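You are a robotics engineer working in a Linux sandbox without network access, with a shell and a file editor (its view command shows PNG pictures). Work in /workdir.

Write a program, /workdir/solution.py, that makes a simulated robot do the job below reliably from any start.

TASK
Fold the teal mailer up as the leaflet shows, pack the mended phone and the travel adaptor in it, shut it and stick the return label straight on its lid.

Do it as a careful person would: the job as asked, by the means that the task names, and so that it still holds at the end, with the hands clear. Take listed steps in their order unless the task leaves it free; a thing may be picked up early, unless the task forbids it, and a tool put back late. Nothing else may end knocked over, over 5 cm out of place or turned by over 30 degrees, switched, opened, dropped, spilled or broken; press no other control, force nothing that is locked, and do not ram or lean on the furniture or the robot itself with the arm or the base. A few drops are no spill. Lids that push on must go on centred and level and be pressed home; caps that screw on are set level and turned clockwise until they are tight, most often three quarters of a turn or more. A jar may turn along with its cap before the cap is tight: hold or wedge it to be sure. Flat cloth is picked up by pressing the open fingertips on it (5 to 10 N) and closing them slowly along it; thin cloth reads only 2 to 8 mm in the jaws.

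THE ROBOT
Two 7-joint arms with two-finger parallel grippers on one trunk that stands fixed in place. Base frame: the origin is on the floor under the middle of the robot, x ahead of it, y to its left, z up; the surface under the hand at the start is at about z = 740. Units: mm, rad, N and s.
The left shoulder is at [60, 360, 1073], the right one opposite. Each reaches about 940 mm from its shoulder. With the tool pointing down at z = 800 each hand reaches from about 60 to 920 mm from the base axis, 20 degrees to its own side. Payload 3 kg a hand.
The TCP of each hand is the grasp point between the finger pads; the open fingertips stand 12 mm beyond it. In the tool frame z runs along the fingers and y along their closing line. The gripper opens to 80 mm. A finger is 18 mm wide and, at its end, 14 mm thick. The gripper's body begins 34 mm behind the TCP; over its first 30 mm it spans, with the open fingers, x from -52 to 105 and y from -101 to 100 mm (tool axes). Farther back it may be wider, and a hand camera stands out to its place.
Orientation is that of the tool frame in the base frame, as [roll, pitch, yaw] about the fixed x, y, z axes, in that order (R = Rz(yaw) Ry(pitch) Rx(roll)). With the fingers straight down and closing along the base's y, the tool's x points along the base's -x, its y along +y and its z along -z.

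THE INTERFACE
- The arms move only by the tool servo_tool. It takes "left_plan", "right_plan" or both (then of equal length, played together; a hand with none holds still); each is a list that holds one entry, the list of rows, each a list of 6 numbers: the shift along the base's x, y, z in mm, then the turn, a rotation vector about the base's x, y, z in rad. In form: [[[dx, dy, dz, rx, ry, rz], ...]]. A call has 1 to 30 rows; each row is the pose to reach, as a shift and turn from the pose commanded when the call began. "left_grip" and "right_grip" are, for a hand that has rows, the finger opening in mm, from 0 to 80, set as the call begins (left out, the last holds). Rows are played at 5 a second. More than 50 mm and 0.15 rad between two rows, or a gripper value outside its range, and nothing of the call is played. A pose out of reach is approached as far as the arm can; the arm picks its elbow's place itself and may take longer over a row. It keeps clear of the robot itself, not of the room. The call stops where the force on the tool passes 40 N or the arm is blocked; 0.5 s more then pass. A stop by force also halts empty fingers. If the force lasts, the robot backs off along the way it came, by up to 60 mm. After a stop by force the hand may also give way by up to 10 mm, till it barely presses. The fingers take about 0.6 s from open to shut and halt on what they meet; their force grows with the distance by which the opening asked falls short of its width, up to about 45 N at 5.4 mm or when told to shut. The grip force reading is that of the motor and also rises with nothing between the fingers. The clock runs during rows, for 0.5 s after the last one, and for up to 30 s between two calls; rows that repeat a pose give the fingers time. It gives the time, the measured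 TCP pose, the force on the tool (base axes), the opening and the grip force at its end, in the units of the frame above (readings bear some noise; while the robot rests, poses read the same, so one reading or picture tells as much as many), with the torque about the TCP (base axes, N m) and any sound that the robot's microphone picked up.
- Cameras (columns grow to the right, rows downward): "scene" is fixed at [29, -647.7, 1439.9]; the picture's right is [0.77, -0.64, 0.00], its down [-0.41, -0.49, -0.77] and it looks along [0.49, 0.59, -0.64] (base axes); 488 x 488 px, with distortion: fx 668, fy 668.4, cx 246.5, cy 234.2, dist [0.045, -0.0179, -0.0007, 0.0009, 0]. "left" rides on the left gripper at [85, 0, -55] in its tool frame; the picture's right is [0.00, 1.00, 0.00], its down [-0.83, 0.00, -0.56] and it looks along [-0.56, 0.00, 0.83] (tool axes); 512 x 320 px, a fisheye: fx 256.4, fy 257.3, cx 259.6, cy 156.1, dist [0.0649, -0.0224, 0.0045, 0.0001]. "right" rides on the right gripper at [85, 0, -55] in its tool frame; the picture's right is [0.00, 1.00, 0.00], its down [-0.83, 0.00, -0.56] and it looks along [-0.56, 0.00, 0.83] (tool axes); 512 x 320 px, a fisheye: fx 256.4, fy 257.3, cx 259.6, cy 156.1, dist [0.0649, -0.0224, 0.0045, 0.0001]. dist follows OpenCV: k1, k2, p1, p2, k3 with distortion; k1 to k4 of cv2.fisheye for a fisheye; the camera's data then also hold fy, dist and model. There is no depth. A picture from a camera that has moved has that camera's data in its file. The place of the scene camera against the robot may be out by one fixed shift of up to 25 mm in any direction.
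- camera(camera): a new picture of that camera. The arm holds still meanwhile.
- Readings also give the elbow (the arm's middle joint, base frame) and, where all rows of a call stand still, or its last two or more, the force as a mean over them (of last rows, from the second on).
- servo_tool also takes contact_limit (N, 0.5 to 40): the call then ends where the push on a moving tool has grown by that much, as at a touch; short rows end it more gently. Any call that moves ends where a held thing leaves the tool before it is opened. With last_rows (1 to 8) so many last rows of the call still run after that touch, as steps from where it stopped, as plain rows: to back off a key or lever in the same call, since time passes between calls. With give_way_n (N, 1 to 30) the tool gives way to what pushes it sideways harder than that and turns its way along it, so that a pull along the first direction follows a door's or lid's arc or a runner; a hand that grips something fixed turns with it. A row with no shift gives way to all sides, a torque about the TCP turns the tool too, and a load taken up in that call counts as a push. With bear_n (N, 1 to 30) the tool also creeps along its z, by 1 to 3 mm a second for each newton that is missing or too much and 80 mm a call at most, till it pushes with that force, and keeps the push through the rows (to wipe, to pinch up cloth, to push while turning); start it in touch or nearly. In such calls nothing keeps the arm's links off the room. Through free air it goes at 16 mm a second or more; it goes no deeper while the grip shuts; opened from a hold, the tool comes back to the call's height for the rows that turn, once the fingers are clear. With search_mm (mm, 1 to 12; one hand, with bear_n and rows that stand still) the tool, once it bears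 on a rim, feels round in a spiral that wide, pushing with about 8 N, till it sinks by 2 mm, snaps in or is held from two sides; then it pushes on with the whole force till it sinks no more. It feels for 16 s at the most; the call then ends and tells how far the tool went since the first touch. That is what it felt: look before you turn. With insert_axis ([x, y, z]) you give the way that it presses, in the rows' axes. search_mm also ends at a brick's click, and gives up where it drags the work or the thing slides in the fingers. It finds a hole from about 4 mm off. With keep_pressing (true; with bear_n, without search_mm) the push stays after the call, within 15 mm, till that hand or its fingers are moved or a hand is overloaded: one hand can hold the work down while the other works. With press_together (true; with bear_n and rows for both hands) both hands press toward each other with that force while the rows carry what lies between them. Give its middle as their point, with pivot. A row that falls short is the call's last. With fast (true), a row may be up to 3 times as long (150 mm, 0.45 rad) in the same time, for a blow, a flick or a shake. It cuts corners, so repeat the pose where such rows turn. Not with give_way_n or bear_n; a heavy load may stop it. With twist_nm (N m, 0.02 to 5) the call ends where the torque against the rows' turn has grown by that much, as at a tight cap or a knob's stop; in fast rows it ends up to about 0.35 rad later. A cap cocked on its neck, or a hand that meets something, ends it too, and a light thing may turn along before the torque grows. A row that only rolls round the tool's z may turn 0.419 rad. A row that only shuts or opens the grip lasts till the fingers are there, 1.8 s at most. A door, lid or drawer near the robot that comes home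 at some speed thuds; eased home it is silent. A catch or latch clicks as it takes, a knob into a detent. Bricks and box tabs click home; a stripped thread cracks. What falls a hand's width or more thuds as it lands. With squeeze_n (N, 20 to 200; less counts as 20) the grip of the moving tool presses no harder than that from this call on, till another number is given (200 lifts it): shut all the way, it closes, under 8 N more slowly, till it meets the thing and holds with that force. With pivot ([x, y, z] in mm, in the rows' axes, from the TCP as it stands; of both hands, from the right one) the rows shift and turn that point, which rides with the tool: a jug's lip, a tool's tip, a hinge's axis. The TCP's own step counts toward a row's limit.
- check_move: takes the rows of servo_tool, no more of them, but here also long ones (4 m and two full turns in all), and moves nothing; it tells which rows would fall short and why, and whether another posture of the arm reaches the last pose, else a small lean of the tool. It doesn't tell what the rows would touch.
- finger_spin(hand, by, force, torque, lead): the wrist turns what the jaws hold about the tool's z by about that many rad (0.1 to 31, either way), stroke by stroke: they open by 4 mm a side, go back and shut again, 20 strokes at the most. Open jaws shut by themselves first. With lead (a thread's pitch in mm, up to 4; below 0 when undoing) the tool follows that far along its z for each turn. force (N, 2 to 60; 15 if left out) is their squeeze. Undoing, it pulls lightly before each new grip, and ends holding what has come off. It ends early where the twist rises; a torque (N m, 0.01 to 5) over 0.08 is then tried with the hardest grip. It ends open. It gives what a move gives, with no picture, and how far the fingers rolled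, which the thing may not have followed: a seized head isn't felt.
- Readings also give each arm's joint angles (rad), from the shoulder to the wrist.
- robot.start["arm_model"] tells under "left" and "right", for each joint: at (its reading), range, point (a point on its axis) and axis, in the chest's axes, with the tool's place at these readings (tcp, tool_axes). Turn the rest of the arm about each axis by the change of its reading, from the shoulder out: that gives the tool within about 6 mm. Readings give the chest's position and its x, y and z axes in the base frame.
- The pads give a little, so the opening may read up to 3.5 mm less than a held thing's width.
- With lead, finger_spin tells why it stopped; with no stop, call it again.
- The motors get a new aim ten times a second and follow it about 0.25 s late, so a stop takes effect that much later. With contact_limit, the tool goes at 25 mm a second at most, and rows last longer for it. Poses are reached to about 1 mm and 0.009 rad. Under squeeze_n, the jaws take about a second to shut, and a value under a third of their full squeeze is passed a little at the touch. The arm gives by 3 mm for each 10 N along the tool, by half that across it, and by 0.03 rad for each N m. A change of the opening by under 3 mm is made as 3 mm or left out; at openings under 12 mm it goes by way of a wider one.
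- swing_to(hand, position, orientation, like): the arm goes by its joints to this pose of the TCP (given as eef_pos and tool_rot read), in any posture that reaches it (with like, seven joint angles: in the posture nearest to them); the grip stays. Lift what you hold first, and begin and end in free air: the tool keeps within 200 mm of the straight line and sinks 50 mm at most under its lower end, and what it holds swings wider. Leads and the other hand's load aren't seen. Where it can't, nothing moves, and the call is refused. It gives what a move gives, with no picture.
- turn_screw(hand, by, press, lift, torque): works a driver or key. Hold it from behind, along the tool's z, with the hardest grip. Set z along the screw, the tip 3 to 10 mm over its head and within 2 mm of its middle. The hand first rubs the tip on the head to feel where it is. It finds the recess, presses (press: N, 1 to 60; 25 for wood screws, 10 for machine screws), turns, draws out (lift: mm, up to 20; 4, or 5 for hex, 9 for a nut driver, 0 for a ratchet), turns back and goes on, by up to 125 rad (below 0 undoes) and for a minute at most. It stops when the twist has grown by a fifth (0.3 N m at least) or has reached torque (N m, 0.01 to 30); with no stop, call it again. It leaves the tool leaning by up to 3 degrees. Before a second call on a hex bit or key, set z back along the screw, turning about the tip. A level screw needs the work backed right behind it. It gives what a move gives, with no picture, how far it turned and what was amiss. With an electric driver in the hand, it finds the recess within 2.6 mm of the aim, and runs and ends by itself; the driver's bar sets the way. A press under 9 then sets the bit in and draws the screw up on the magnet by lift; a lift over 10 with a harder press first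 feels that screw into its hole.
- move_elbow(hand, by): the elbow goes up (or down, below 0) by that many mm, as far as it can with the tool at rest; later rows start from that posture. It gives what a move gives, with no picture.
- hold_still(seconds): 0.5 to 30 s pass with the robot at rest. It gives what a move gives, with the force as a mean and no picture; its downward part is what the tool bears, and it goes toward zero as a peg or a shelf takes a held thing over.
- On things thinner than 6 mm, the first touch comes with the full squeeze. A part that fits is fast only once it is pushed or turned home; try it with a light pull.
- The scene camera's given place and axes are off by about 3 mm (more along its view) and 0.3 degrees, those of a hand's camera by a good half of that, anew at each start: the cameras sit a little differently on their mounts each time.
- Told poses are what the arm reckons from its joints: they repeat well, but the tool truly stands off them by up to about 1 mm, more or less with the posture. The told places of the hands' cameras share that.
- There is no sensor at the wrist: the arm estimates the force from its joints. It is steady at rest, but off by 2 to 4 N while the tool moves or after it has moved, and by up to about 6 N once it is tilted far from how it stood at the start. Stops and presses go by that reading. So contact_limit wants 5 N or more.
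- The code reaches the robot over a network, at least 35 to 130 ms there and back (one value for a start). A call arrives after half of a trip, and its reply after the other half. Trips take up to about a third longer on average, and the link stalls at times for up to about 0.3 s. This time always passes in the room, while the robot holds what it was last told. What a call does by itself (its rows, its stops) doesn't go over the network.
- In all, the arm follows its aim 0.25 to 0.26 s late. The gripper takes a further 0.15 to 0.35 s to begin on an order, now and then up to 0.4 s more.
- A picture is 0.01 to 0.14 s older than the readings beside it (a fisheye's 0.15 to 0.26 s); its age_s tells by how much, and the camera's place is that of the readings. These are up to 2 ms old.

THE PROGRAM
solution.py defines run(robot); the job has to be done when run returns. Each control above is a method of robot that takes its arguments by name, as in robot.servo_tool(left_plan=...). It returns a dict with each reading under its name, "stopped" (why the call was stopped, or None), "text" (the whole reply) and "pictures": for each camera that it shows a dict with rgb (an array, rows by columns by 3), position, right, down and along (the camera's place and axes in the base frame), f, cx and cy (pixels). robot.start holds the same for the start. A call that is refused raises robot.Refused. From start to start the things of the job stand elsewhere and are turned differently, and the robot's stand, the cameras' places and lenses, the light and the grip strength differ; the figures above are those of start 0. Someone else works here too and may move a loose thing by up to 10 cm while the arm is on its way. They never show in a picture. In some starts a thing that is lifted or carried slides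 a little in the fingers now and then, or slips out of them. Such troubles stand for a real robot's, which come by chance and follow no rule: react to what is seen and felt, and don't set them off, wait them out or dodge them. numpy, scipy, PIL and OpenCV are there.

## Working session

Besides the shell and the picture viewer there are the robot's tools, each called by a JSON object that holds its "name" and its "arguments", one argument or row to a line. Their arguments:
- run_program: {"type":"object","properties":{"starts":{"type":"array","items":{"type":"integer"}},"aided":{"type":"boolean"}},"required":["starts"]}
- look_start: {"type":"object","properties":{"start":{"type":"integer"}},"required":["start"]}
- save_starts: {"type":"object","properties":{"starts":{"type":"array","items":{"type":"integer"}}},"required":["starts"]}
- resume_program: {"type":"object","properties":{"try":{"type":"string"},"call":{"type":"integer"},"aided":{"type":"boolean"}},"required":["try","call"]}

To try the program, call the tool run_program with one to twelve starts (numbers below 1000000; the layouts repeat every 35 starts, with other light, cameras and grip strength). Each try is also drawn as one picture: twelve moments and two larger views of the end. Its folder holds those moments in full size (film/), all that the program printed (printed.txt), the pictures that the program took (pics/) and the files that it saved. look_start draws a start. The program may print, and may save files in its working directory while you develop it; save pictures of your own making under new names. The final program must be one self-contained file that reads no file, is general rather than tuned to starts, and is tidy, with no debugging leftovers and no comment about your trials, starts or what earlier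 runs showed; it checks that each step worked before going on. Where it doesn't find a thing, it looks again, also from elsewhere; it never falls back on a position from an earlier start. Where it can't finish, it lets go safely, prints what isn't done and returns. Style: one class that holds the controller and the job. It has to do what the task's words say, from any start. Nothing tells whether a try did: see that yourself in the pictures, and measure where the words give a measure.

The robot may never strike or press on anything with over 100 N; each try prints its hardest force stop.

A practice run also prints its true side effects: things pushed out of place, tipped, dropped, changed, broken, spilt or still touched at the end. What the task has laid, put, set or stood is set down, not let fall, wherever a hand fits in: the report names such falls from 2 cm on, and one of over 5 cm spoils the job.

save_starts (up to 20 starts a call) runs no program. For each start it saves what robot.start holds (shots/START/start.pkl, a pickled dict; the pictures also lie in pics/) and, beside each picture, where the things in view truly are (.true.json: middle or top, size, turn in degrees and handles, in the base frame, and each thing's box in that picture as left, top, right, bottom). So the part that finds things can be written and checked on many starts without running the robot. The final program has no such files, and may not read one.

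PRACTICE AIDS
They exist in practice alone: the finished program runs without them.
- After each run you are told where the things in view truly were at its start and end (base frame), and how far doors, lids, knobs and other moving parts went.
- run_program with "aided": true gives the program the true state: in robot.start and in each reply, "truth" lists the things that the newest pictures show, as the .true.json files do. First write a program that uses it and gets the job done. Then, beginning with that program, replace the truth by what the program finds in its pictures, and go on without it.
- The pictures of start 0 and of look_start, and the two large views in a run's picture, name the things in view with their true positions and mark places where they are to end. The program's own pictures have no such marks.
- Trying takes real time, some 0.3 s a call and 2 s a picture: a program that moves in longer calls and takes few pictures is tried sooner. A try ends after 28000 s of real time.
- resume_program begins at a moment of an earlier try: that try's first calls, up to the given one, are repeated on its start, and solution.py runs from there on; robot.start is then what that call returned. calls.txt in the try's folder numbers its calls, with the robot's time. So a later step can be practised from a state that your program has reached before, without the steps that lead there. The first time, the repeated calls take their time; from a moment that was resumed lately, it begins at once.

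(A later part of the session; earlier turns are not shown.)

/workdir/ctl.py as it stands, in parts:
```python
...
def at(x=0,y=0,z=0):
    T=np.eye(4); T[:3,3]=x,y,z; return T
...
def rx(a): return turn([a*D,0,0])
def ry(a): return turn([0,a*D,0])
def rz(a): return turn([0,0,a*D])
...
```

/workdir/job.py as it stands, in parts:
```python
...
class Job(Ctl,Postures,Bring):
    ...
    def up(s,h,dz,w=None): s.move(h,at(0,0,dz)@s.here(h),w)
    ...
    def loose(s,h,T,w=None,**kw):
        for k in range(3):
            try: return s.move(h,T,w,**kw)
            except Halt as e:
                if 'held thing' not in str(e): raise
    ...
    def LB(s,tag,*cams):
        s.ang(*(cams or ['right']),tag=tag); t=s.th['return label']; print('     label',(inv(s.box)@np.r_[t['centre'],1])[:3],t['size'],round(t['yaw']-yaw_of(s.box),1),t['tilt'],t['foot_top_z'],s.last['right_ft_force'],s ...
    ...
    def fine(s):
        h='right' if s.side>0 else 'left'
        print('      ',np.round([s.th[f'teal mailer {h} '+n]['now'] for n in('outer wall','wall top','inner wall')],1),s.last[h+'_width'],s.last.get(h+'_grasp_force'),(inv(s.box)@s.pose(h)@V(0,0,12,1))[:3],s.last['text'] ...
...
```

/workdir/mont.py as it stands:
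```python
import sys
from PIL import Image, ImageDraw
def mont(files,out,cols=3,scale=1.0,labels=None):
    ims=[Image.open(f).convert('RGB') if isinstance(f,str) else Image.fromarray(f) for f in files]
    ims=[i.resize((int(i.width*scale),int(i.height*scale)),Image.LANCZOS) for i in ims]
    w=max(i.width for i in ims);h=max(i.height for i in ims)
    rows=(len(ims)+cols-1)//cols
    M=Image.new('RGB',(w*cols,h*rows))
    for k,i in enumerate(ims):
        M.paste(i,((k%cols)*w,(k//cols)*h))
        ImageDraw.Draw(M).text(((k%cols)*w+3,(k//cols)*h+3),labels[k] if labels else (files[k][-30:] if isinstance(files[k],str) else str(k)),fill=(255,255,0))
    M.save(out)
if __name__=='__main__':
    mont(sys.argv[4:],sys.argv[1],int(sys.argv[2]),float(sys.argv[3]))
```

```bash
cd /workdir && cat job.py
```

```text
FRONT=at(0,-51.5,1.5)@rz(180)
def panel(C,x,a,r,cam,lean=0): return C@rx(a)@at(x,r,0)@rx(-90)@ry(lean)@tool(cam)
def tipped(b): return at(0,51.5,1.5)@rx(-b)@at(0,-51.5,-1.5)
SWING=[(10,84,2),(20,78,2),(32,68,3),(45,57,3),(58,46,4),(70,36,4),(82,26,4),(95,15,4),(108,5,4)]
PRESS=[(118,1,14),(128,0,22),(139,0,29)]
class Job(Ctl,Postures,Bring):
    edge=380; wy=100; verbose=False
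    cams=('scene',)
    def A(s,tag='',cam=None):
        if s.local or s.verbose: s.ang(*([cam] if cam else s.cams),tag=str(tag)+' '+' '.join(f"{h[0]}F{np.linalg.norm(s.last[h+'_ft_force']):.0f}w{s.last[h+'_width']:.0f}" for h in SIDE))
    def move(s,h,T,w=None,**kw): return s.go(**{h:T},grip={} if w is None else {h:w},**kw)
    def jaws(s,h,w,hold=3): return s.go(grip={h:w},hold=hold)
    def up(s,h,dz,w=None): s.move(h,at(0,0,dz)@s.here(h),w)
    def back(s,h,d,w=None): s.move(h,s.here(h)@at(0,0,-d),w)
    def home(s,h): s.reach(h,[inv(s.box)@at(540,-SIDE[h]*300+s.wy/2,980)@tool(180)])
    def sense(s,cam='scene'): s.ang(cam,tag='sense'); s.frame()
    def setup(s):
        s.edge,s.wy=397,68; s.frame(); P=lambda n:at(*s.th[n]['centre'][:2],740)@rz(s.th[n]['yaw'])
        s.things={'feeder':(P('return label')@at(0,39,0),V(60,72),True),'phone':(P('mended phone'),V(29,60),False),'adaptor':(P('travel adaptor'),V(21,23),False)}
        for k in range(4):
            if np.abs(s.box-at(s.edge+79,s.wy,740)@rz(-90)).max()>0.05: s.slide(*s.stroke()); s.A('slid')
        s.home('right')
    def pin(s,h,T,force=16):
        P=lambda z:at(0,0,z)@T; s.reach(h,[P(9)],0)
        free=s.last[h+'_ft_force'][2]; s.move(h,P(-1.5),step=3); s.move(h,P(-1.5-np.clip((force-s.last[h+'_ft_force'][2]+free)/3,0,5)),step=1.5); s.A('pinned')
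    def front(s):
        h='right'; s.pin('left',put((-70,10,0),tool(0,30),(-9,0,12))); G=lambda a:panel(FRONT,-50,a,52.5,180); R=G(50).copy(); R[:3,3]=0
        under=lambda u,z:put((FRONT@V(-50,62.5+u,z,1))[:3],R,(0,22,-10))
        s.reach(h,[under(45,60),under(45,-7),G(50),G(115)],44); s.move(h,[under(45,-7),under(2,-7)],step=20)
        s.move(h,G(50),step=10); s.jaws(h,0); s.A('shut'); s.home('left')
        s.move(h,[G(a) for a in range(49,125,5)],astep=6); s.A("bent"); s.move(h,[G(a) for a in range(120,79,-10)])
        d=at(0,50,0); s.move(h,d@G(80)); s.box=s.box@d
        s.move(h,[G(73),G(66)]); s.jaws(h,30); s.back(h,60); s.A('free'); s.home(h)
    def wall(s,side,a,x=64,lean=20,r=46): return mirror(panel(FRONT,x,a,r,0,lean),-side)
    def hold_front(s,h,G,w=66,then=[]):
        out=at(0,-14*(w>50),0)
        s.reach(h,[at(0,0,50)@out@G,G]+then,w); s.move(h,[at(0,0,-4)@out@G],step=20); s.A('round')
        s.move(h,[at(0,0,-2)@out@G,at(0,0,-1)@G],0,step=5,hold=2); s.A('held')
    def drop_front(s,h):
        G=s.here(h); s.jaws(h,22,1); s.move(h,[at(0,-26,0)@G],step=8); s.jaws(h,50,1); s.move(h,at(0,-26,50)@G); s.sense()
    def place(s,x): return inv(s.box)@at(x,s.wy,740)@rz(-90)
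    def rear(s):
        s.wy=80
        h,o='right','left'; G=lambda b,a,y=0,z=-2:at(0,y,z)@tipped(b)@s.wall(1,a); P=s.place(max(s.edge-30,430))
        s.hold_front(h,s.wall(1,88),66,[P@G(0,84)]+[P@G(*w) for w in SWING+PRESS]); s.move(h,P@G(0,84,0,0),step=25); s.box=s.box@P; s.A('carried')
        s.pin(o,mirror(put((45,195,0),rx(-12)@tool(0,-20),(9,0,12)),-1),20)
        s.move(h,[G(*w) for w in SWING],step=12,astep=6); s.A('swung')
        s.up(o,20); T=s.here(o); s.move(o,[at(-60,30,10)@T,at(-140,30,100)@T]); s.home(o); s.A('alone')
        s.move(h,[G(*w) for w in PRESS],step=12,astep=6); s.A('pressed')
        s.wait(9); s.box=s.box@at(0,25,0); s.move(h,[G(130,4),G(115,12),G(100,20),G(85,29,0,2),G(72,36,0,5)],step=20); s.A('eased')
        P=s.place(530); s.move(h,[P@G(b,90-0.75*b,0,5) for b in range(72,-1,-12)]+[P@G(0,91,0,-1)],step=25); s.box=s.box@P; s.A('down')
    side=1
    def wait(s,t): s.n+=1; s.last=s.r.hold_still(seconds=t)
    def tip(s,p,lean,cam=180,yaw=0): return mirror(put(p[:3],rz(yaw)@ry(lean)@tool(cam)),s.side)
    def prod(s,x,y,z,front=0,out=0): return mirror(put((x,y,z),ry(out)@rx(front)@tool(270)),s.side)
    def ear(s,k,a):
        hinge=at(0,51.5*k,1.5)@rx(-2*(k>0))@at(84.9,0,0)@rz(-k*a)
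        return mirror(hinge@put((34,0,30),ry(36)@tool(0) if k>0 else ry(3)@tool(180)),s.side)
    def crease(s,h,k):
        E=lambda a:s.ear(k,a); y=3+24*k; P=lambda x,z=28:s.prod(x,y,z,12,20)
        s.move(h,E(0),step=15); s.A('astride'); s.jaws(h,0); s.A('shut'); s.move(h,[E(a) for a in range(10,91,10)],astep=6); s.A('90')
        s.jaws(h,26); s.move(h,[P(72),P(41)],step=8,hold=25); s.A('bent'); s.move(h,[P(74),P(90,85)],step=20); s.A('up')
    def ears(s,h):
        s.side=SIDE[h]; E=s.ear
        s.reach(h,[at(0,0,55)@E(-1,0),E(-1,90),s.prod(41,-21,28,12,20)],30); s.crease(h,-1)
        s.reach(h,[at(s.side*55,0,40)@E(1,0),E(1,0),E(1,45),E(1,90),s.prod(41,27,28,12,20)],46); s.crease(h,1)
    def carry(s,h,wy): s.wy=wy; P=s.place(530); s.move(h,P@s.here(h),step=20); s.box=s.box@P
    def earsR(s): s.carry('left',140); s.ears('right')
    def earsL(s): s.ears('left')
    def let_go(s,h): s.jaws(h,30); T=s.here(h); s.move(h,[at(0,-8,30)@T,at(0,-40,70)@T]); s.sense()
    def swap(s): s.hold_front('left',s.wall(-1,90,58,17),40); s.let_go('right')
    def scoop(s,h='right'):
        s.side=SIDE[h]; o=OTHER[h]; G=s.here(o); T=lambda x,y,z:mirror(put((x,y,z),rx(40)@tool(90)),s.side)
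        s.reach(h,[T(208,-70,70),T(205,-20,30),T(131,-30,98)],0,z=900); s.go(**{h:T(208,-70,32),o:at(0,15,62)@G},step=15)
        s.move(h,[T(208,-15,30),T(206,-15,42)],step=15)
        s.go(**{h:T(203,-30,48),o:G},step=15); s.A('level')
        s.move(h,[T(195,-30,58),T(179,-30,74),T(157,-30,90),T(131,-30,98),T(104,-30,98)],step=15,hold=20); s.A('raised')
        s.move(h,[T(131,-30,98),T(165,-30,80),T(175,-85,80),T(175,-85,150)],step=25); s.sense(); s.A('free')
    def swap2(s): s.hold_front('right',s.wall(1,90,35,0),40); s.let_go('left')
    def wedge(s,a,roll,w=62):
        p=at(-88,51.5,1.5)@rx(a-90)@V(0,-38,50.8,1); return put(p[:3],rx(-roll)@mirror(ry(78)@tool(180),-1),(-9,-w/2-14,0))
    def vee(s):
        h='left'; W=s.wedge; press=dict(bear_n=20,insert_axis=[0,0,-1])
        s.reach(h,[at(-50,0,8)@W(64,16),at(0,0,8)@W(64,16),W(90,0)],62); s.move(h,at(0,0,7)@W(64,16),step=15); s.A('over')
        s.move(h,[W(64,16)]*2+[W(a,16) for a in range(66,91,2)]+[W(90,0)],step=3,astep=3,hold=3,**press); s.A('dragged')
        s.move(h,at(0,3,-1.5)@s.here(h),46,hold=6,keep_pressing=True,**press); s.A('clamped'); s.let_go('right')
    def roll(s,h='right'):
        s.side=SIDE[h]; P=lambda x,z,out=0:s.prod(x,-10,z,4,out)
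        s.reach(h,[P(225,45,35),P(131,98),P(73,64),P(85,22)],0); s.move(h,[P(195,55,35),P(165,80,28),P(135,97,14),P(106,100)],step=15); s.A('upright')
        s.move(h,[P(92,98),P(78,92),P(73,76)],step=8); s.A('over'); s.move(h,P(73,66),step=4); s.A(66)
    def loose(s,h,T,w=None,**kw):
        for k in range(3):
            try: return s.move(h,T,w,**kw)
            except Halt as e:
                if 'held thing' not in str(e): raise
    def latch(s,h='right'):
        N=lambda x,z:s.prod(x,-10,z)
        s.move(h,N(73,64),60,step=2,hold=3); s.A('open'); s.move(h,N(73,28),step=6); s.A('down')
        for w,x in((36,78),(20,82),(0,85)): s.loose(h,N(x,28),w,step=2,hold=4); s.A(w); s.fine()
    def seat(s,h='right'):
        N=lambda x,z,o=0:s.prod(x,-10,z,0,o)
        s.loose(h,N(85,28),14,hold=4); s.loose(h,N(84.5,20),step=2); s.A('touch'); s.fine(); s.loose(h,N(85,20),10,hold=5); s.A('w10'); s.fine()
        for z in(17,14,11):
            s.loose(h,N(85,z),step=1.5); click='click' in s.last['text']; s.A(z); s.fine()
        s.loose(h,N(85,22),30,hold=3); s.A('open'); s.fine(); s.up(h,70); s.A('up',h); s.fine()
    def unvee(s):
        h='left'; T=s.pose(h); s.cmd[h]=T; T=s.here(h); s.move(h,at(0,-3,3)@T,58,hold=3); s.move(h,[at(-30,-3,12)@T,at(-60,-3,60)@T]); s.sense(); s.home('left')
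    def hold2(s): s.hold_front('right',s.wall(1,90,58,17,50),40); s.carry('right',80)
    def scoopL(s): s.scoop('left')
    def rollL(s): s.roll('left')
    def latchL(s): s.latch('left')
    def seatL(s): s.seat('left')
    def open_lid(s):
        h='left'; P=lambda y,z:put((-40,y,z),ry(-8)@tool(180))
        s.reach(h,[P(-62,76),P(10,76),P(10,28)],0); s.move(h,[P(-20,76),P(10,70),P(10,28)],step=10,hold=20); s.A('back'); s.move(h,[P(10,70),P(-10,110)],step=15); s.A('open')
    def pack(s,name,G,path,width):
        h='left'
        for k in range(3):
            t=s.th[name]; P=inv(s.box)@at(*t['centre'][:2],740)@rz(t['yaw'])
            P=min((P@rz(a)@G for a in(90,270)),key=lambda T:abs(wrap(yaw_of(s.box@T)-130)))
            s.reach(h,[at(0,0,60)@P,P],80); s.move(h,P,step=15); s.jaws(h,0); s.A('shut')
            if s.last[h+'_width']>width-6: break
            s.up(h,150,80); s.ang(h,'scene',tag='again')
        s.up(h,60)
        s.reach(h,[at(0,0,70)@path[0]]+path); s.move(h,path,step=12); s.A('in'); s.jaws(h,width+3,4); s.A('free'); s.sense(h); print(inv(s.box)@np.r_[s.th[name]['centre'],1]); s.up(h,90); s.A('up')
    def phone(s):
        G=put((-47,0,6),ry(-12)@tool(180)); Q=lambda x,z:put((x,0,z),ry(4)@tool(180))
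        s.pack('mended phone',G,[Q(-72,88),Q(-50,74),Q(-50,37)],57)
    def adaptor(s):
        s.pack('travel adaptor',put((0,0,13),tool(180)),[put((-35,11,z),tool(180)) for z in(85,33)],46)
    def lid(s,L): return at(0,51.5,64.5)@rx(90+L)
    def hem(s,h,C,R,L0,L1,w=56):
        R=s.lid(L1)@C@R; R[:3,3]=0; front=np.sign(R[:3,1]@s.lid(L1)[:3,2])*(w/2+7)
        T=lambda L,v,d:mirror(put((s.lid(L)@C@V(0,v,d,1))[:3],R,(0,front,12)),SIDE[h])
        path=[T(L0,75,-16),T(L0,33,-16),T((L0+L1)/2,33,-5)]+[T(L1,*p) for p in((33,5),(24,22),(8,32),(-8,33),(-22,30))]
        s.reach(h,path,w); s.move(h,path[1:4],step=12); s.A('behind'); s.move(h,path[4:],step=8); s.A('over')
        s.loose(h,T(L1,-22,33),0,hold=40); s.A('squeezed')
    def wing(s,h,L0,L1):
        s.hem(h,at(76.9,58,0)@rz(-90),rz(18)@rx(-90)@tool(180),L0,L1); s.loose(h,s.here(h),64,hold=3); s.back(h,70); s.A('free')
    def trim(s,h,xs=(77,)):
        s.side=SIDE[h]; G=s.prod(77,52,133,12); s.reach(h,[at(0,-8,40)@G,G],44); s.move(h,G,step=15)
        for x in xs: s.move(h,s.prod(x,52,133,12),0,step=3,hold=3); s.A('pinched'); s.jaws(h,44); s.A(x)
        s.move(h,at(0,-8,40)@G,step=15)
    def trimL(s): s.trim('left')
    def trimR(s): s.trim('right')
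    def wingL(s): s.wing('left',-52,-4)
    def swap3(s): s.let_go('right'); s.home('right'); s.hold_front('left',s.wall(-1,90,35,0,53),36)
    def wingR(s): s.wing('right',-35,-4)
    def hold_side(s):
        h='left'; s.home('right'); s.let_go(h); s.side=-1; G=s.prod(85,-24,42,25)
        s.reach(h,[at(0,0,45)@G,G],28); s.move(h,G,step=10); s.jaws(h,0); s.A('held')
    def ridge(s,p,lean,off): return put(p[:3],rx(lean)@ry(8)@tool(0),(0,off,12))
    def flap(s):
        h='right'; s.cams=('right','left'); G=lambda L,K,r=45:s.lid(L)@at(25,99.6,0)@rx(K)@at(0,r,0)@rx(-90)@ry(20)@tool(0)
        bend=[G(-20-0.4*K,K) for K in range(0,121,15)]
        s.reach(h,[G(-18,8,90),G(-18,8)]+bend,64); s.move(h,G(-20,4),step=15); s.jaws(h,0); s.A('shut')
        s.move(h,bend[1:],step=12,astep=5,hold=35); s.A('bent'); s.move(h,[G(-55,98),G(-35,64)],step=12,astep=5); s.jaws(h,40); s.back(h,45); s.A('free')
    def tuck(s):
        h='right'; w=64; s.fs=-np.sign(tool(0)[1,1])
        T=lambda L,K,gap=0,k=None:s.ridge(s.lid(L)@at(15,99.6,0)@rx(K)@V(0,49-11*(L+K>90),-1.5-gap,1),0,s.fs*(w/2+(13 if L+K<=90 else 1)))
        path=[at(0,0,40)@T(-35,66,8),T(-35,66,8),T(-26,78),T(-18,90),T(-20,105),T(-25,115)]
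        s.move(h,path[0],w); s.move(h,path[1:4],step=8); s.A('mid'); s.move(h,path[4:],step=6); s.A('over')
    def gable(s,L,lean,w,K=119,jaw=None):
        a=(L-lean)*D; b=(180-K)*D-a; d=(w-1.5/np.cos(a)-1.5/np.cos(b))/(np.tan(a)+np.tan(b))
        return s.ridge(s.lid(L)@at(15,99.6,0)@rx(K)@V(0,d/np.cos(b)+1.5*np.tan(b),-1.5,1),lean,s.fs*(jaw or w)/2)
    def shut(s):
        h='right'; G=s.gable; P=lambda L,w:s.ridge(s.lid(L)@V(15,68,-1.5,1),30,-s.fs*w/2)
        s.move(h,[G(-12,-8,38,118,64),G(0,-12,38,119,64)],step=5); s.A('near')
        for w in(50,38): s.loose(h,G(0,-12,38,119,w),w,step=3,hold=2); s.A(w)
        s.jaws('left',28); s.move('left',[at(0,-10,32)@s.here('left'),at(-70,-50,60)@s.here('left')],step=20); s.home('left'); s.A('alone')
        for Ls in((10,20,30),(40,50),(56,62)): s.move(h,[G(L,max(L-30,0.5*L-12),38) for L in Ls],step=8,astep=4); s.A(Ls)
        s.loose(h,P(65,50),50,step=3); s.A('w50'); s.loose(h,P(70,62),62,step=3); s.A('w62')
        s.loose(h,[P(L,62) for L in(78,86)],step=4); s.A('down'); s.loose(h,P(91,62),step=1.5); s.A('pressed')
        s.loose(h,P(96,62),step=1,hold=40); s.A('hard'); s.up(h,60); s.A('free'); s.wait(20); s.A('later')
    def LB(s,tag,*cams):
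        s.ang(*(cams or ['right']),tag=tag); t=s.th['return label']; print('     label',(inv(s.box)@np.r_[t['centre'],1])[:3],t['size'],round(t['yaw']-yaw_of(s.box),1),t['tilt'],t['foot_top_z'],s.last['right_ft_force'],s.last['right_width'])
    def take(s):
        h='right'; t=s.th['return label']; s.box=at(*t['centre'][:2],740)@rz(t['yaw']); R=s.box[:3,:3].T
        E=lambda a,w,out=0,z=0:put((-36,-10.7-(21.3+out)*cosd(a),75.3+z+(21.3+out)*sind(a)),rx(42)@tool(0),(0,w/2,1))
        s.reach(h,[E(0,26,30,40),E(0,26,24,-5),E(45,0)],26); s.move(h,[E(0,26,24,-5),E(0,26,0,-5)],step=10); F0=V(*s.last[h+'_ft_force']); M0=V(*s.last[h+'_ft_torque'])
        s.move(h,[E(a,26,a/30) for a in(0,15,30,43)],step=3); s.move(h,E(45,12,1),12,step=3); s.loose(h,E(48,0,2),0,step=2,hold=4); G=s.here(h); c=G[:3,3]
        F=lambda:R@(s.last[h+'_ft_force']-F0)
        for k,M in enumerate([at()]*3+[ry(3),ry(6),rz(3),rz(-3),rz(3)@ry(5),rx(8),rx(-8),ry(-5)]):
            o=[]
            for y,z in((-5,2),(-3,8),(1,-1)):
                s.loose(h,at(*c)@at(0,y,z)@(M if z>0 else at())@at(*-c)@G,step=2,astep=2,hold=3); o+=[np.round(F()).astype(int),np.round(R@(s.last[h+'_ft_torque']-M0)*10).astype(int)]
            print(k,*o[:4])
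            if np.linalg.norm(o[2])<4: break
        s.LB('end')
    def fine(s):
        h='right' if s.side>0 else 'left'
        print('      ',np.round([s.th[f'teal mailer {h} '+n]['now'] for n in('outer wall','wall top','inner wall')],1),s.last[h+'_width'],s.last.get(h+'_grasp_force'),(inv(s.box)@s.pose(h)@V(0,0,12,1))[:3],s.last['text'][-60:] if s.local else '')
STAGES=['setup','front','rear','earsL','swap','earsR','scoop','swap2','vee','roll','latch','seat','unvee','hold2','scoopL','rollL','latchL','seatL','open_lid','phone','adaptor','wingL','trimL','swap3','wingR','hold_side','trimR','flap','tuck','shut','take']
```

```bash
cd /workdir && cat arms.py bring.py
```

```text
SIDE={'left':-1,'right':1}; OTHER={'left':'right','right':'left'}
def between(a,b,t):
    T=turn(Rot.from_matrix(b[:3,:3]@a[:3,:3].T).as_rotvec()*t)@a; T[:3,3]=a[:3,3]+(b-a)[:3,3]*t; return T
def apart(a,b): return np.linalg.norm((a-b)[:3,3]),np.degrees(Rot.from_matrix(b[:3,:3]@a[:3,:3].T).magnitude())
class Postures:
    def links(s,h,Q):
        m=s.model[h]; T=np.tile(s.chest,(len(Q),1,1)); P=[]; A=[]; S=np.tile(np.eye(4),(len(Q),1,1))
        for q,q0,p,a in zip(Q.T,m['at'],np.array(m['point']),np.array(m['axis'])):
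            P.append(T[:,:3,:3]@p+T[:,:3,3]); A.append(T[:,:3,:3]@a)
            S[:,:3,:3]=Rot.from_rotvec(np.outer(q-q0,a)).as_matrix(); S[:,:3,3]=p-S[:,:3,:3]@p; T=T@S
        return T[:,:3,:3]@m['tcp']+T[:,:3,3],T[:,:3,:3]@np.array(m['tool_axes']).T,np.stack(P,1),np.stack(A,1)
    def track(s,h,Q,T,rounds):
        for i in range(rounds):
            p,R,P,A=s.links(h,Q); e=np.c_[(T[:3,3]-p)/400,Rot.from_matrix(T[:3,:3]@R.swapaxes(1,2)).as_rotvec()]
            J=np.concatenate([np.cross(A,p[:,None]-P)/400,A],2); d=(J@np.linalg.solve(J.swapaxes(1,2)@J+1e-3*np.eye(6),e[...,None]))[...,0]
            Q=Q+d*np.minimum(1,0.4/(np.abs(d).max(1,keepdims=True)+1e-9))
        return Q,np.linalg.norm(e,axis=1)
    def balls(s,h,Q):
        p,R,P,A=s.links(h,Q); e,w,z=P[:,3],P[:,4],R[:,:,2]
        return np.stack([e,(e+w)/2,(e+3*w)/4,w,w-70*A[:,5],w-45*A[:,5]+(e-w)/3,p-235*z,p-150*z],1)
    def postures(s,h,path):
        low,high=np.array(s.model[h]['range']).T; now=np.array(s.last[h+'_joint angles']); rng=np.random.default_rng(0)
        Q=np.vstack([now,V(0.3,0.2,0.1,2.2,0,0.7,-0.7)+rng.normal(0,1,(150,7))*V(1,.6,1,.2,.9,.5,1.6)]); Q=s.track(h,Q,path[0],30)[0]
        Q=Q0=(Q-(low+high)/2+np.pi)%(2*np.pi)-np.pi+(low+high)/2; margin=np.full(len(Q),0.4); out=np.full(len(Q),330.); free=np.full(len(Q),60.)
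        other=s.balls(OTHER[h],np.array([s.last[OTHER[h]+'_joint angles']]))[0]
        for a,b in zip(path[:1]+path,path):
            d,t=apart(a,b); n=int(max(d/40,t/8))+1
            for k in range(n):
                Q,miss=s.track(h,Q,between(a,b,(k+1)/n),3); B=s.balls(h,Q); elbow=B[:,0]; room=np.minimum(Q-low-0.35*np.eye(7)[3],high-Q)
                margin=np.minimum(margin,room.min(1)-20*np.maximum(miss-0.005,0)); y=-SIDE[h]*elbow[:,1]
                out=np.min([out,y,880-y,elbow[:,2]-850],0)
                free=np.min([free,np.linalg.norm(B[:,:,None]-other,axis=3).min((1,2))-110,B[:,:6,2].min(1)-805],0)
        score=margin+out/600+free/100-0.03*np.linalg.norm(Q0-now,axis=1); order=np.argsort(-score)
        s.note=f'{h} margin {margin[order[0]]:.2f} out {out[order[0]]:.0f} free {free[order[0]]:.0f} {np.round(Q0[order[0]],2).tolist()}'
        return Q0[order]
    def rise(s,h,z=950):
        if s.cmd[h][2,3]<z-1: s.move(h,at(0,0,z-s.cmd[h][2,3])@s.cmd[h],world=True)
    def reach(s,h,path,w=None,z=950):
        path=[s.box@T for T in path]; top=at(0,0,max(z-path[0][2,3],0))@path[0]; s.rise(h,z)
        for out in(0,100,200):
            stage=at(0,-SIDE[h]*out,out/4)@top; Q=s.postures(h,[stage,top]+path); print('   ',s.note)
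            try: s.swing(h,stage,Q[0]); break
            except s.r.Refused as e: s.n-=1; print('    refused',e)
        s.move(h,[top,path[0]],w,world=True)
def wrap(a): return (a+180)%360-180
def yaw_of(T): return np.degrees(np.arctan2(T[1,0],T[0,0]))
def along(points,step=15):
    P=np.array(points,float); return np.vstack([np.linspace(a,b,int(np.linalg.norm(b-a)/step)+2)[:-1] for a,b in zip(P,np.roll(P,-1,0))])
HALF=[(0,-114),(86,-114),(107,-112),(132,-100),(132,-53),(151.3,-53),(151.3,-48.5),(219.5,-45.5),(219.5,45.5),(151.3,48.5),(151.3,53),(132,53),(132,100),(107,112),(85,116),(100,126),(115,141),(130,160),(130,189),(78,206),(78,214),(71.5,214),(71.5,270),(0,270)]
OUTLINE=along(HALF+[(-x,y) for x,y in HALF[-2:0:-1]])
HAND=np.vstack([along([(-28,-102),(28,-102),(28,102),(-28,102)],25),along([(28,-20),(107,-20),(107,20),(28,20)],25)])
MID=at(0,42,0)
def spread(T,P): return P@np.swapaxes(T[...,:2,:2],-1,-2)+T[...,None,:2,3]
def gap(P,T,half):
    q=np.abs((P-T[:2,3])@T[:2,:2])-half
    return np.linalg.norm(np.maximum(q,0),axis=-1)+np.minimum(q.max(-1),0)
def nook(x,y,cam,slack,z=0):
    hx,hy=(8.8,13) if cam%180==0 else (13,8.8)
    return put((x+np.sign(x)*(hx+slack),y+np.sign(y)*(hy+slack),z),tool(cam))
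class Bring:
    def stroke(s):
        a=s.box@MID; goal=V(s.edge+121,s.wy); spot=goal+[65,0]; rest=wrap(-90-yaw_of(a)); here=a[:2,3]; best=None
        turns={rest if abs(rest)<100 else 0}|{d*k for d in(np.sign(rest),) for k in range(0,100,15) if k<abs(rest)}
        ends=[goal,spot,here,(here+spot)/2]+[spot+d for d in((-30,0),(25,0),(0,40),(-30,40))]
        cost=lambda t,e:abs(rest-t)+(0.1*np.linalg.norm(e-goal) if abs(rest-t)<1e-6 else 15+0.1*np.linalg.norm(e-spot))
        for t,e in sorted(((t,e) for t in turns for e in ends),key=lambda c:cost(*c)):
            if abs(t)+np.linalg.norm(e-here)<1e-6: continue
            P=np.array([at(*(e-here)*u)@a@rz(t*u)@inv(MID) for u in np.linspace(0,1,9)]); O=spread(P,OUTLINE)
            if any((g:=gap(O,T,half).min(1)).min()<min(8,g[0]-1) for T,half,tall in s.things.values()): continue
            for side in(1,-1):
                for far in((-132,53),(-78,206)):
                    pair=sorted([(side*132,-53),(side*far[0],far[1])],key=lambda c:-(P[4]@V(*c,0,1))[1]); plan={}; tips=[]; worth=0
                    for h,c in zip(('left','right'),pair):
                        ways=[]
                        for cam in(0,90,180,270):
                            G=P@nook(*c,cam,6); p=G[:,:2,3]; az=(yaw_of(P[4])+cam)%360+V(-t,t)/2; d=np.linalg.norm(p-[60,-360*SIDE[h]],axis=1)
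                            if np.abs(az-180-20*SIDE[h]).max()>100 or d.max()>790 or d.min()<340 or p[:,0].min()<s.edge: continue
                            if any(gap(spread(G,HAND) if tall else p,T,half).min()<(10 if tall else 26) for T,half,tall in s.things.values()): continue
                            ways.append((np.abs(az-180-10*SIDE[h]).max(),cam))
                        if ways: plan[h]=(*c,min(ways)[1]); tips.append(p)
                    if len(plan)==2 and (worth:=(tips[0]-tips[1])[:,1].min())>130 and (best is None or worth>best[0]): best=worth,plan,P
            if best: return best[1:]
    def slide(s,plan,P):
        low={h:0 for h in plan}; G=lambda slack,z:{h:nook(*c,slack,z+low[h]) for h,c in plan.items()}
        s.go(**G(7,120),grip={'left':0,'right':0}); s.go(**G(7,8)); s.go(**G(7,-0.7),step=2.5)
        low={h:s.pose(h)[2,3]-752 for h in plan}; s.go(**G(7,1)); s.go(**G(1,1),step=4)
        s.go(**{h:[p@g for p in P] for h,g in G(1,1).items()},world=True,step=20,astep=6); s.box=P[-1]
        s.go(**{h:[G(5,2)[h],G(5,120)[h]] for h in plan})
```

```bash
cd /workdir && ls runs | tail -20 && ls runs/089*/ runs/089*/pics runs/089*/film && cat runs/089*/printed.txt
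```

```text
073_start33
074_start33
075_start33
076_start33
077_start33
078_start33
079_start33
080_start33
081_start33
082_start33
083_start33
084_start33
085_start33
086_start1
086_start11
086_start18
086_start25
087_start25
088_start25
089_start33
runs/089_start33/:
calls.txt
end.pkl
film
film.png
log.pkl
pics
printed.txt
solution.py
take.pkl

runs/089_start33/film:
00_0s.png
01_0s.png
02_5s.png
03_5s.png
04_5s.png
05_11s.png
06_11s.png
07_17s.png
08_17s.png
09_17s.png
10_19s.png
11_19s.png

runs/089_start33/pics:
000_left.json
000_left.png
000_right.json
000_right.png
000_scene.json
000_scene.png
013_right.json
013_right.png
== take 0 0
    right margin 0.29 out 310 free 60 [1.41, -0.63, -1.36, 2.73, -2.09, 0.47, 0.1]
0 [1 9 0] [-2  0  4] [ 0  0 -3] [4 0 1]
[10] end | base [-304.4   47.2    1. ] yaw -99.0 t0
     label [ 0.5  3.  83. ] [88.0, 64.0, 0.0] 0.0 0 [815.0, 832.0] [-3.7, -2.9, 5.9] 0.2
```

View /workdir/start0/pics/000_scene.png

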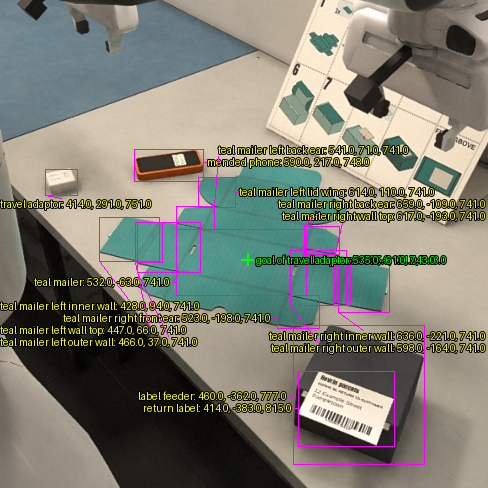

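```bash
cd /workdir && python3 mont.py v/a.png 2 1.5 runs/089_start33/pics/013_right.png runs/089_start33/film/11_19s.png && cat runs/089_start33/calls.txt | cut -c1-200
```

```text
1 3.7 s swing_to
2 5.2 s servo_tool
3 7.2 s servo_tool
4 9.5 s servo_tool
5 10.7 s servo_tool
6 12.8 s servo_tool
7 14.6 s servo_tool
8 16.7 s servo_tool
9 18.9 s servo_tool
10 19.1 s camera
```

View /workdir/v/a.png

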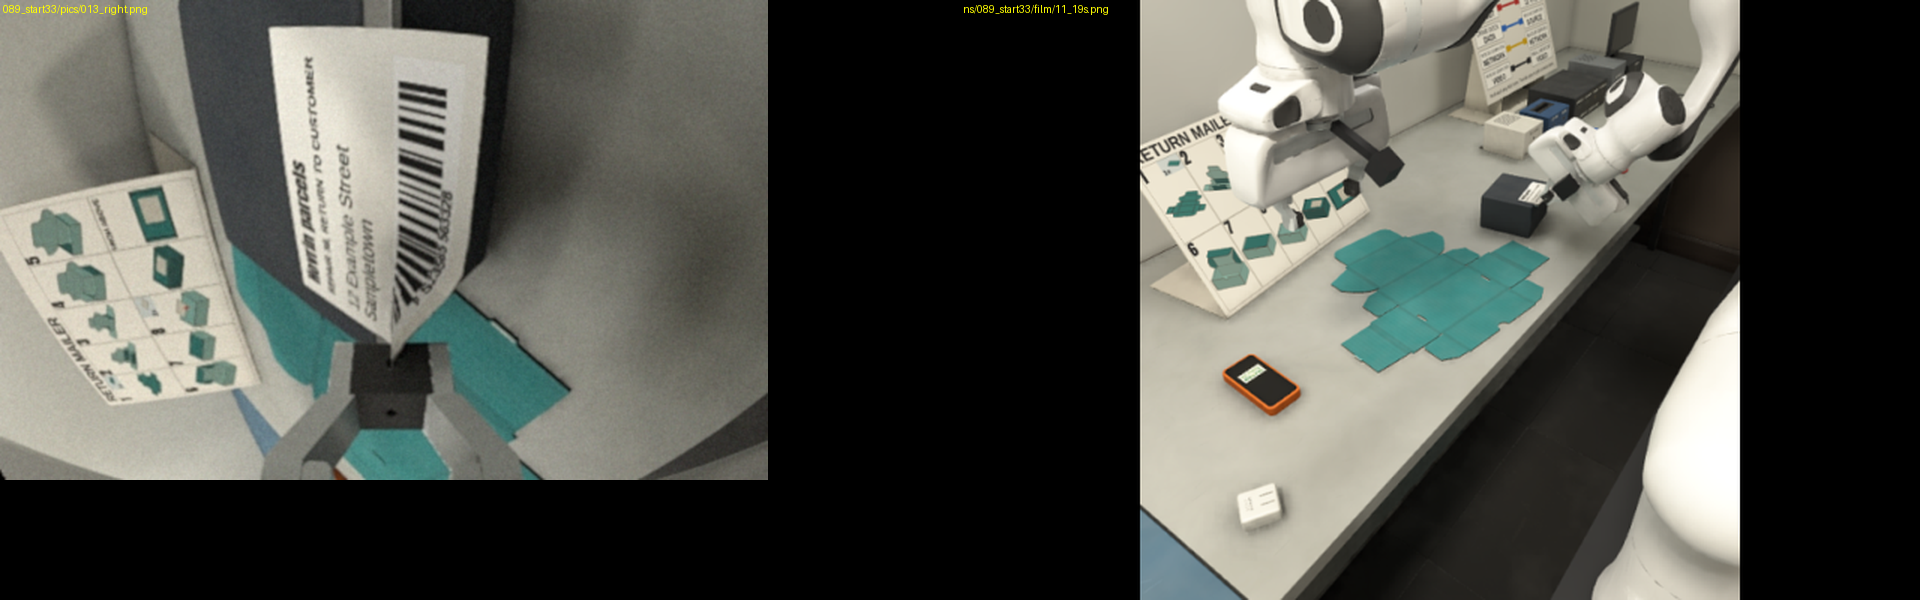

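```bash
cd /workdir && python3 - <<'E'
import re
s=open('job.py').read()
a=s.index("        for k,M in enumerate([at()]*3"); b=s.index("    def fine(s):")
s=s[:a]+'''        for k,M in enumerate([at()]*3+[ry(3),ry(6),rz(3),rz(-3),rz(3)@ry(5),rx(8),rx(-8),ry(-5)]):
            o=[]
            for y,z in((-5,2),(-3,8),(-3,14),(1,-1)):
                s.loose(h,at(*c)@at(0,y,z)@(M if z>0 else at())@at(*-c)@G,step=2,astep=2,hold=3); o+=[np.round(F()).astype(int)]
                if z==8 and np.linalg.norm(F())>6: s.loose(h,at(0,1,-1)@G,step=3); break
                if z==14: break
            print(k,*o)
            if len(o)==3 and np.linalg.norm(o[2])<6: s.up(h,30); print(F()); break
        s.LB('end')
'''+s[b:]
open('job.py','w').write(s)
E
python3 mk.py take take
```

```text
(no output)
```

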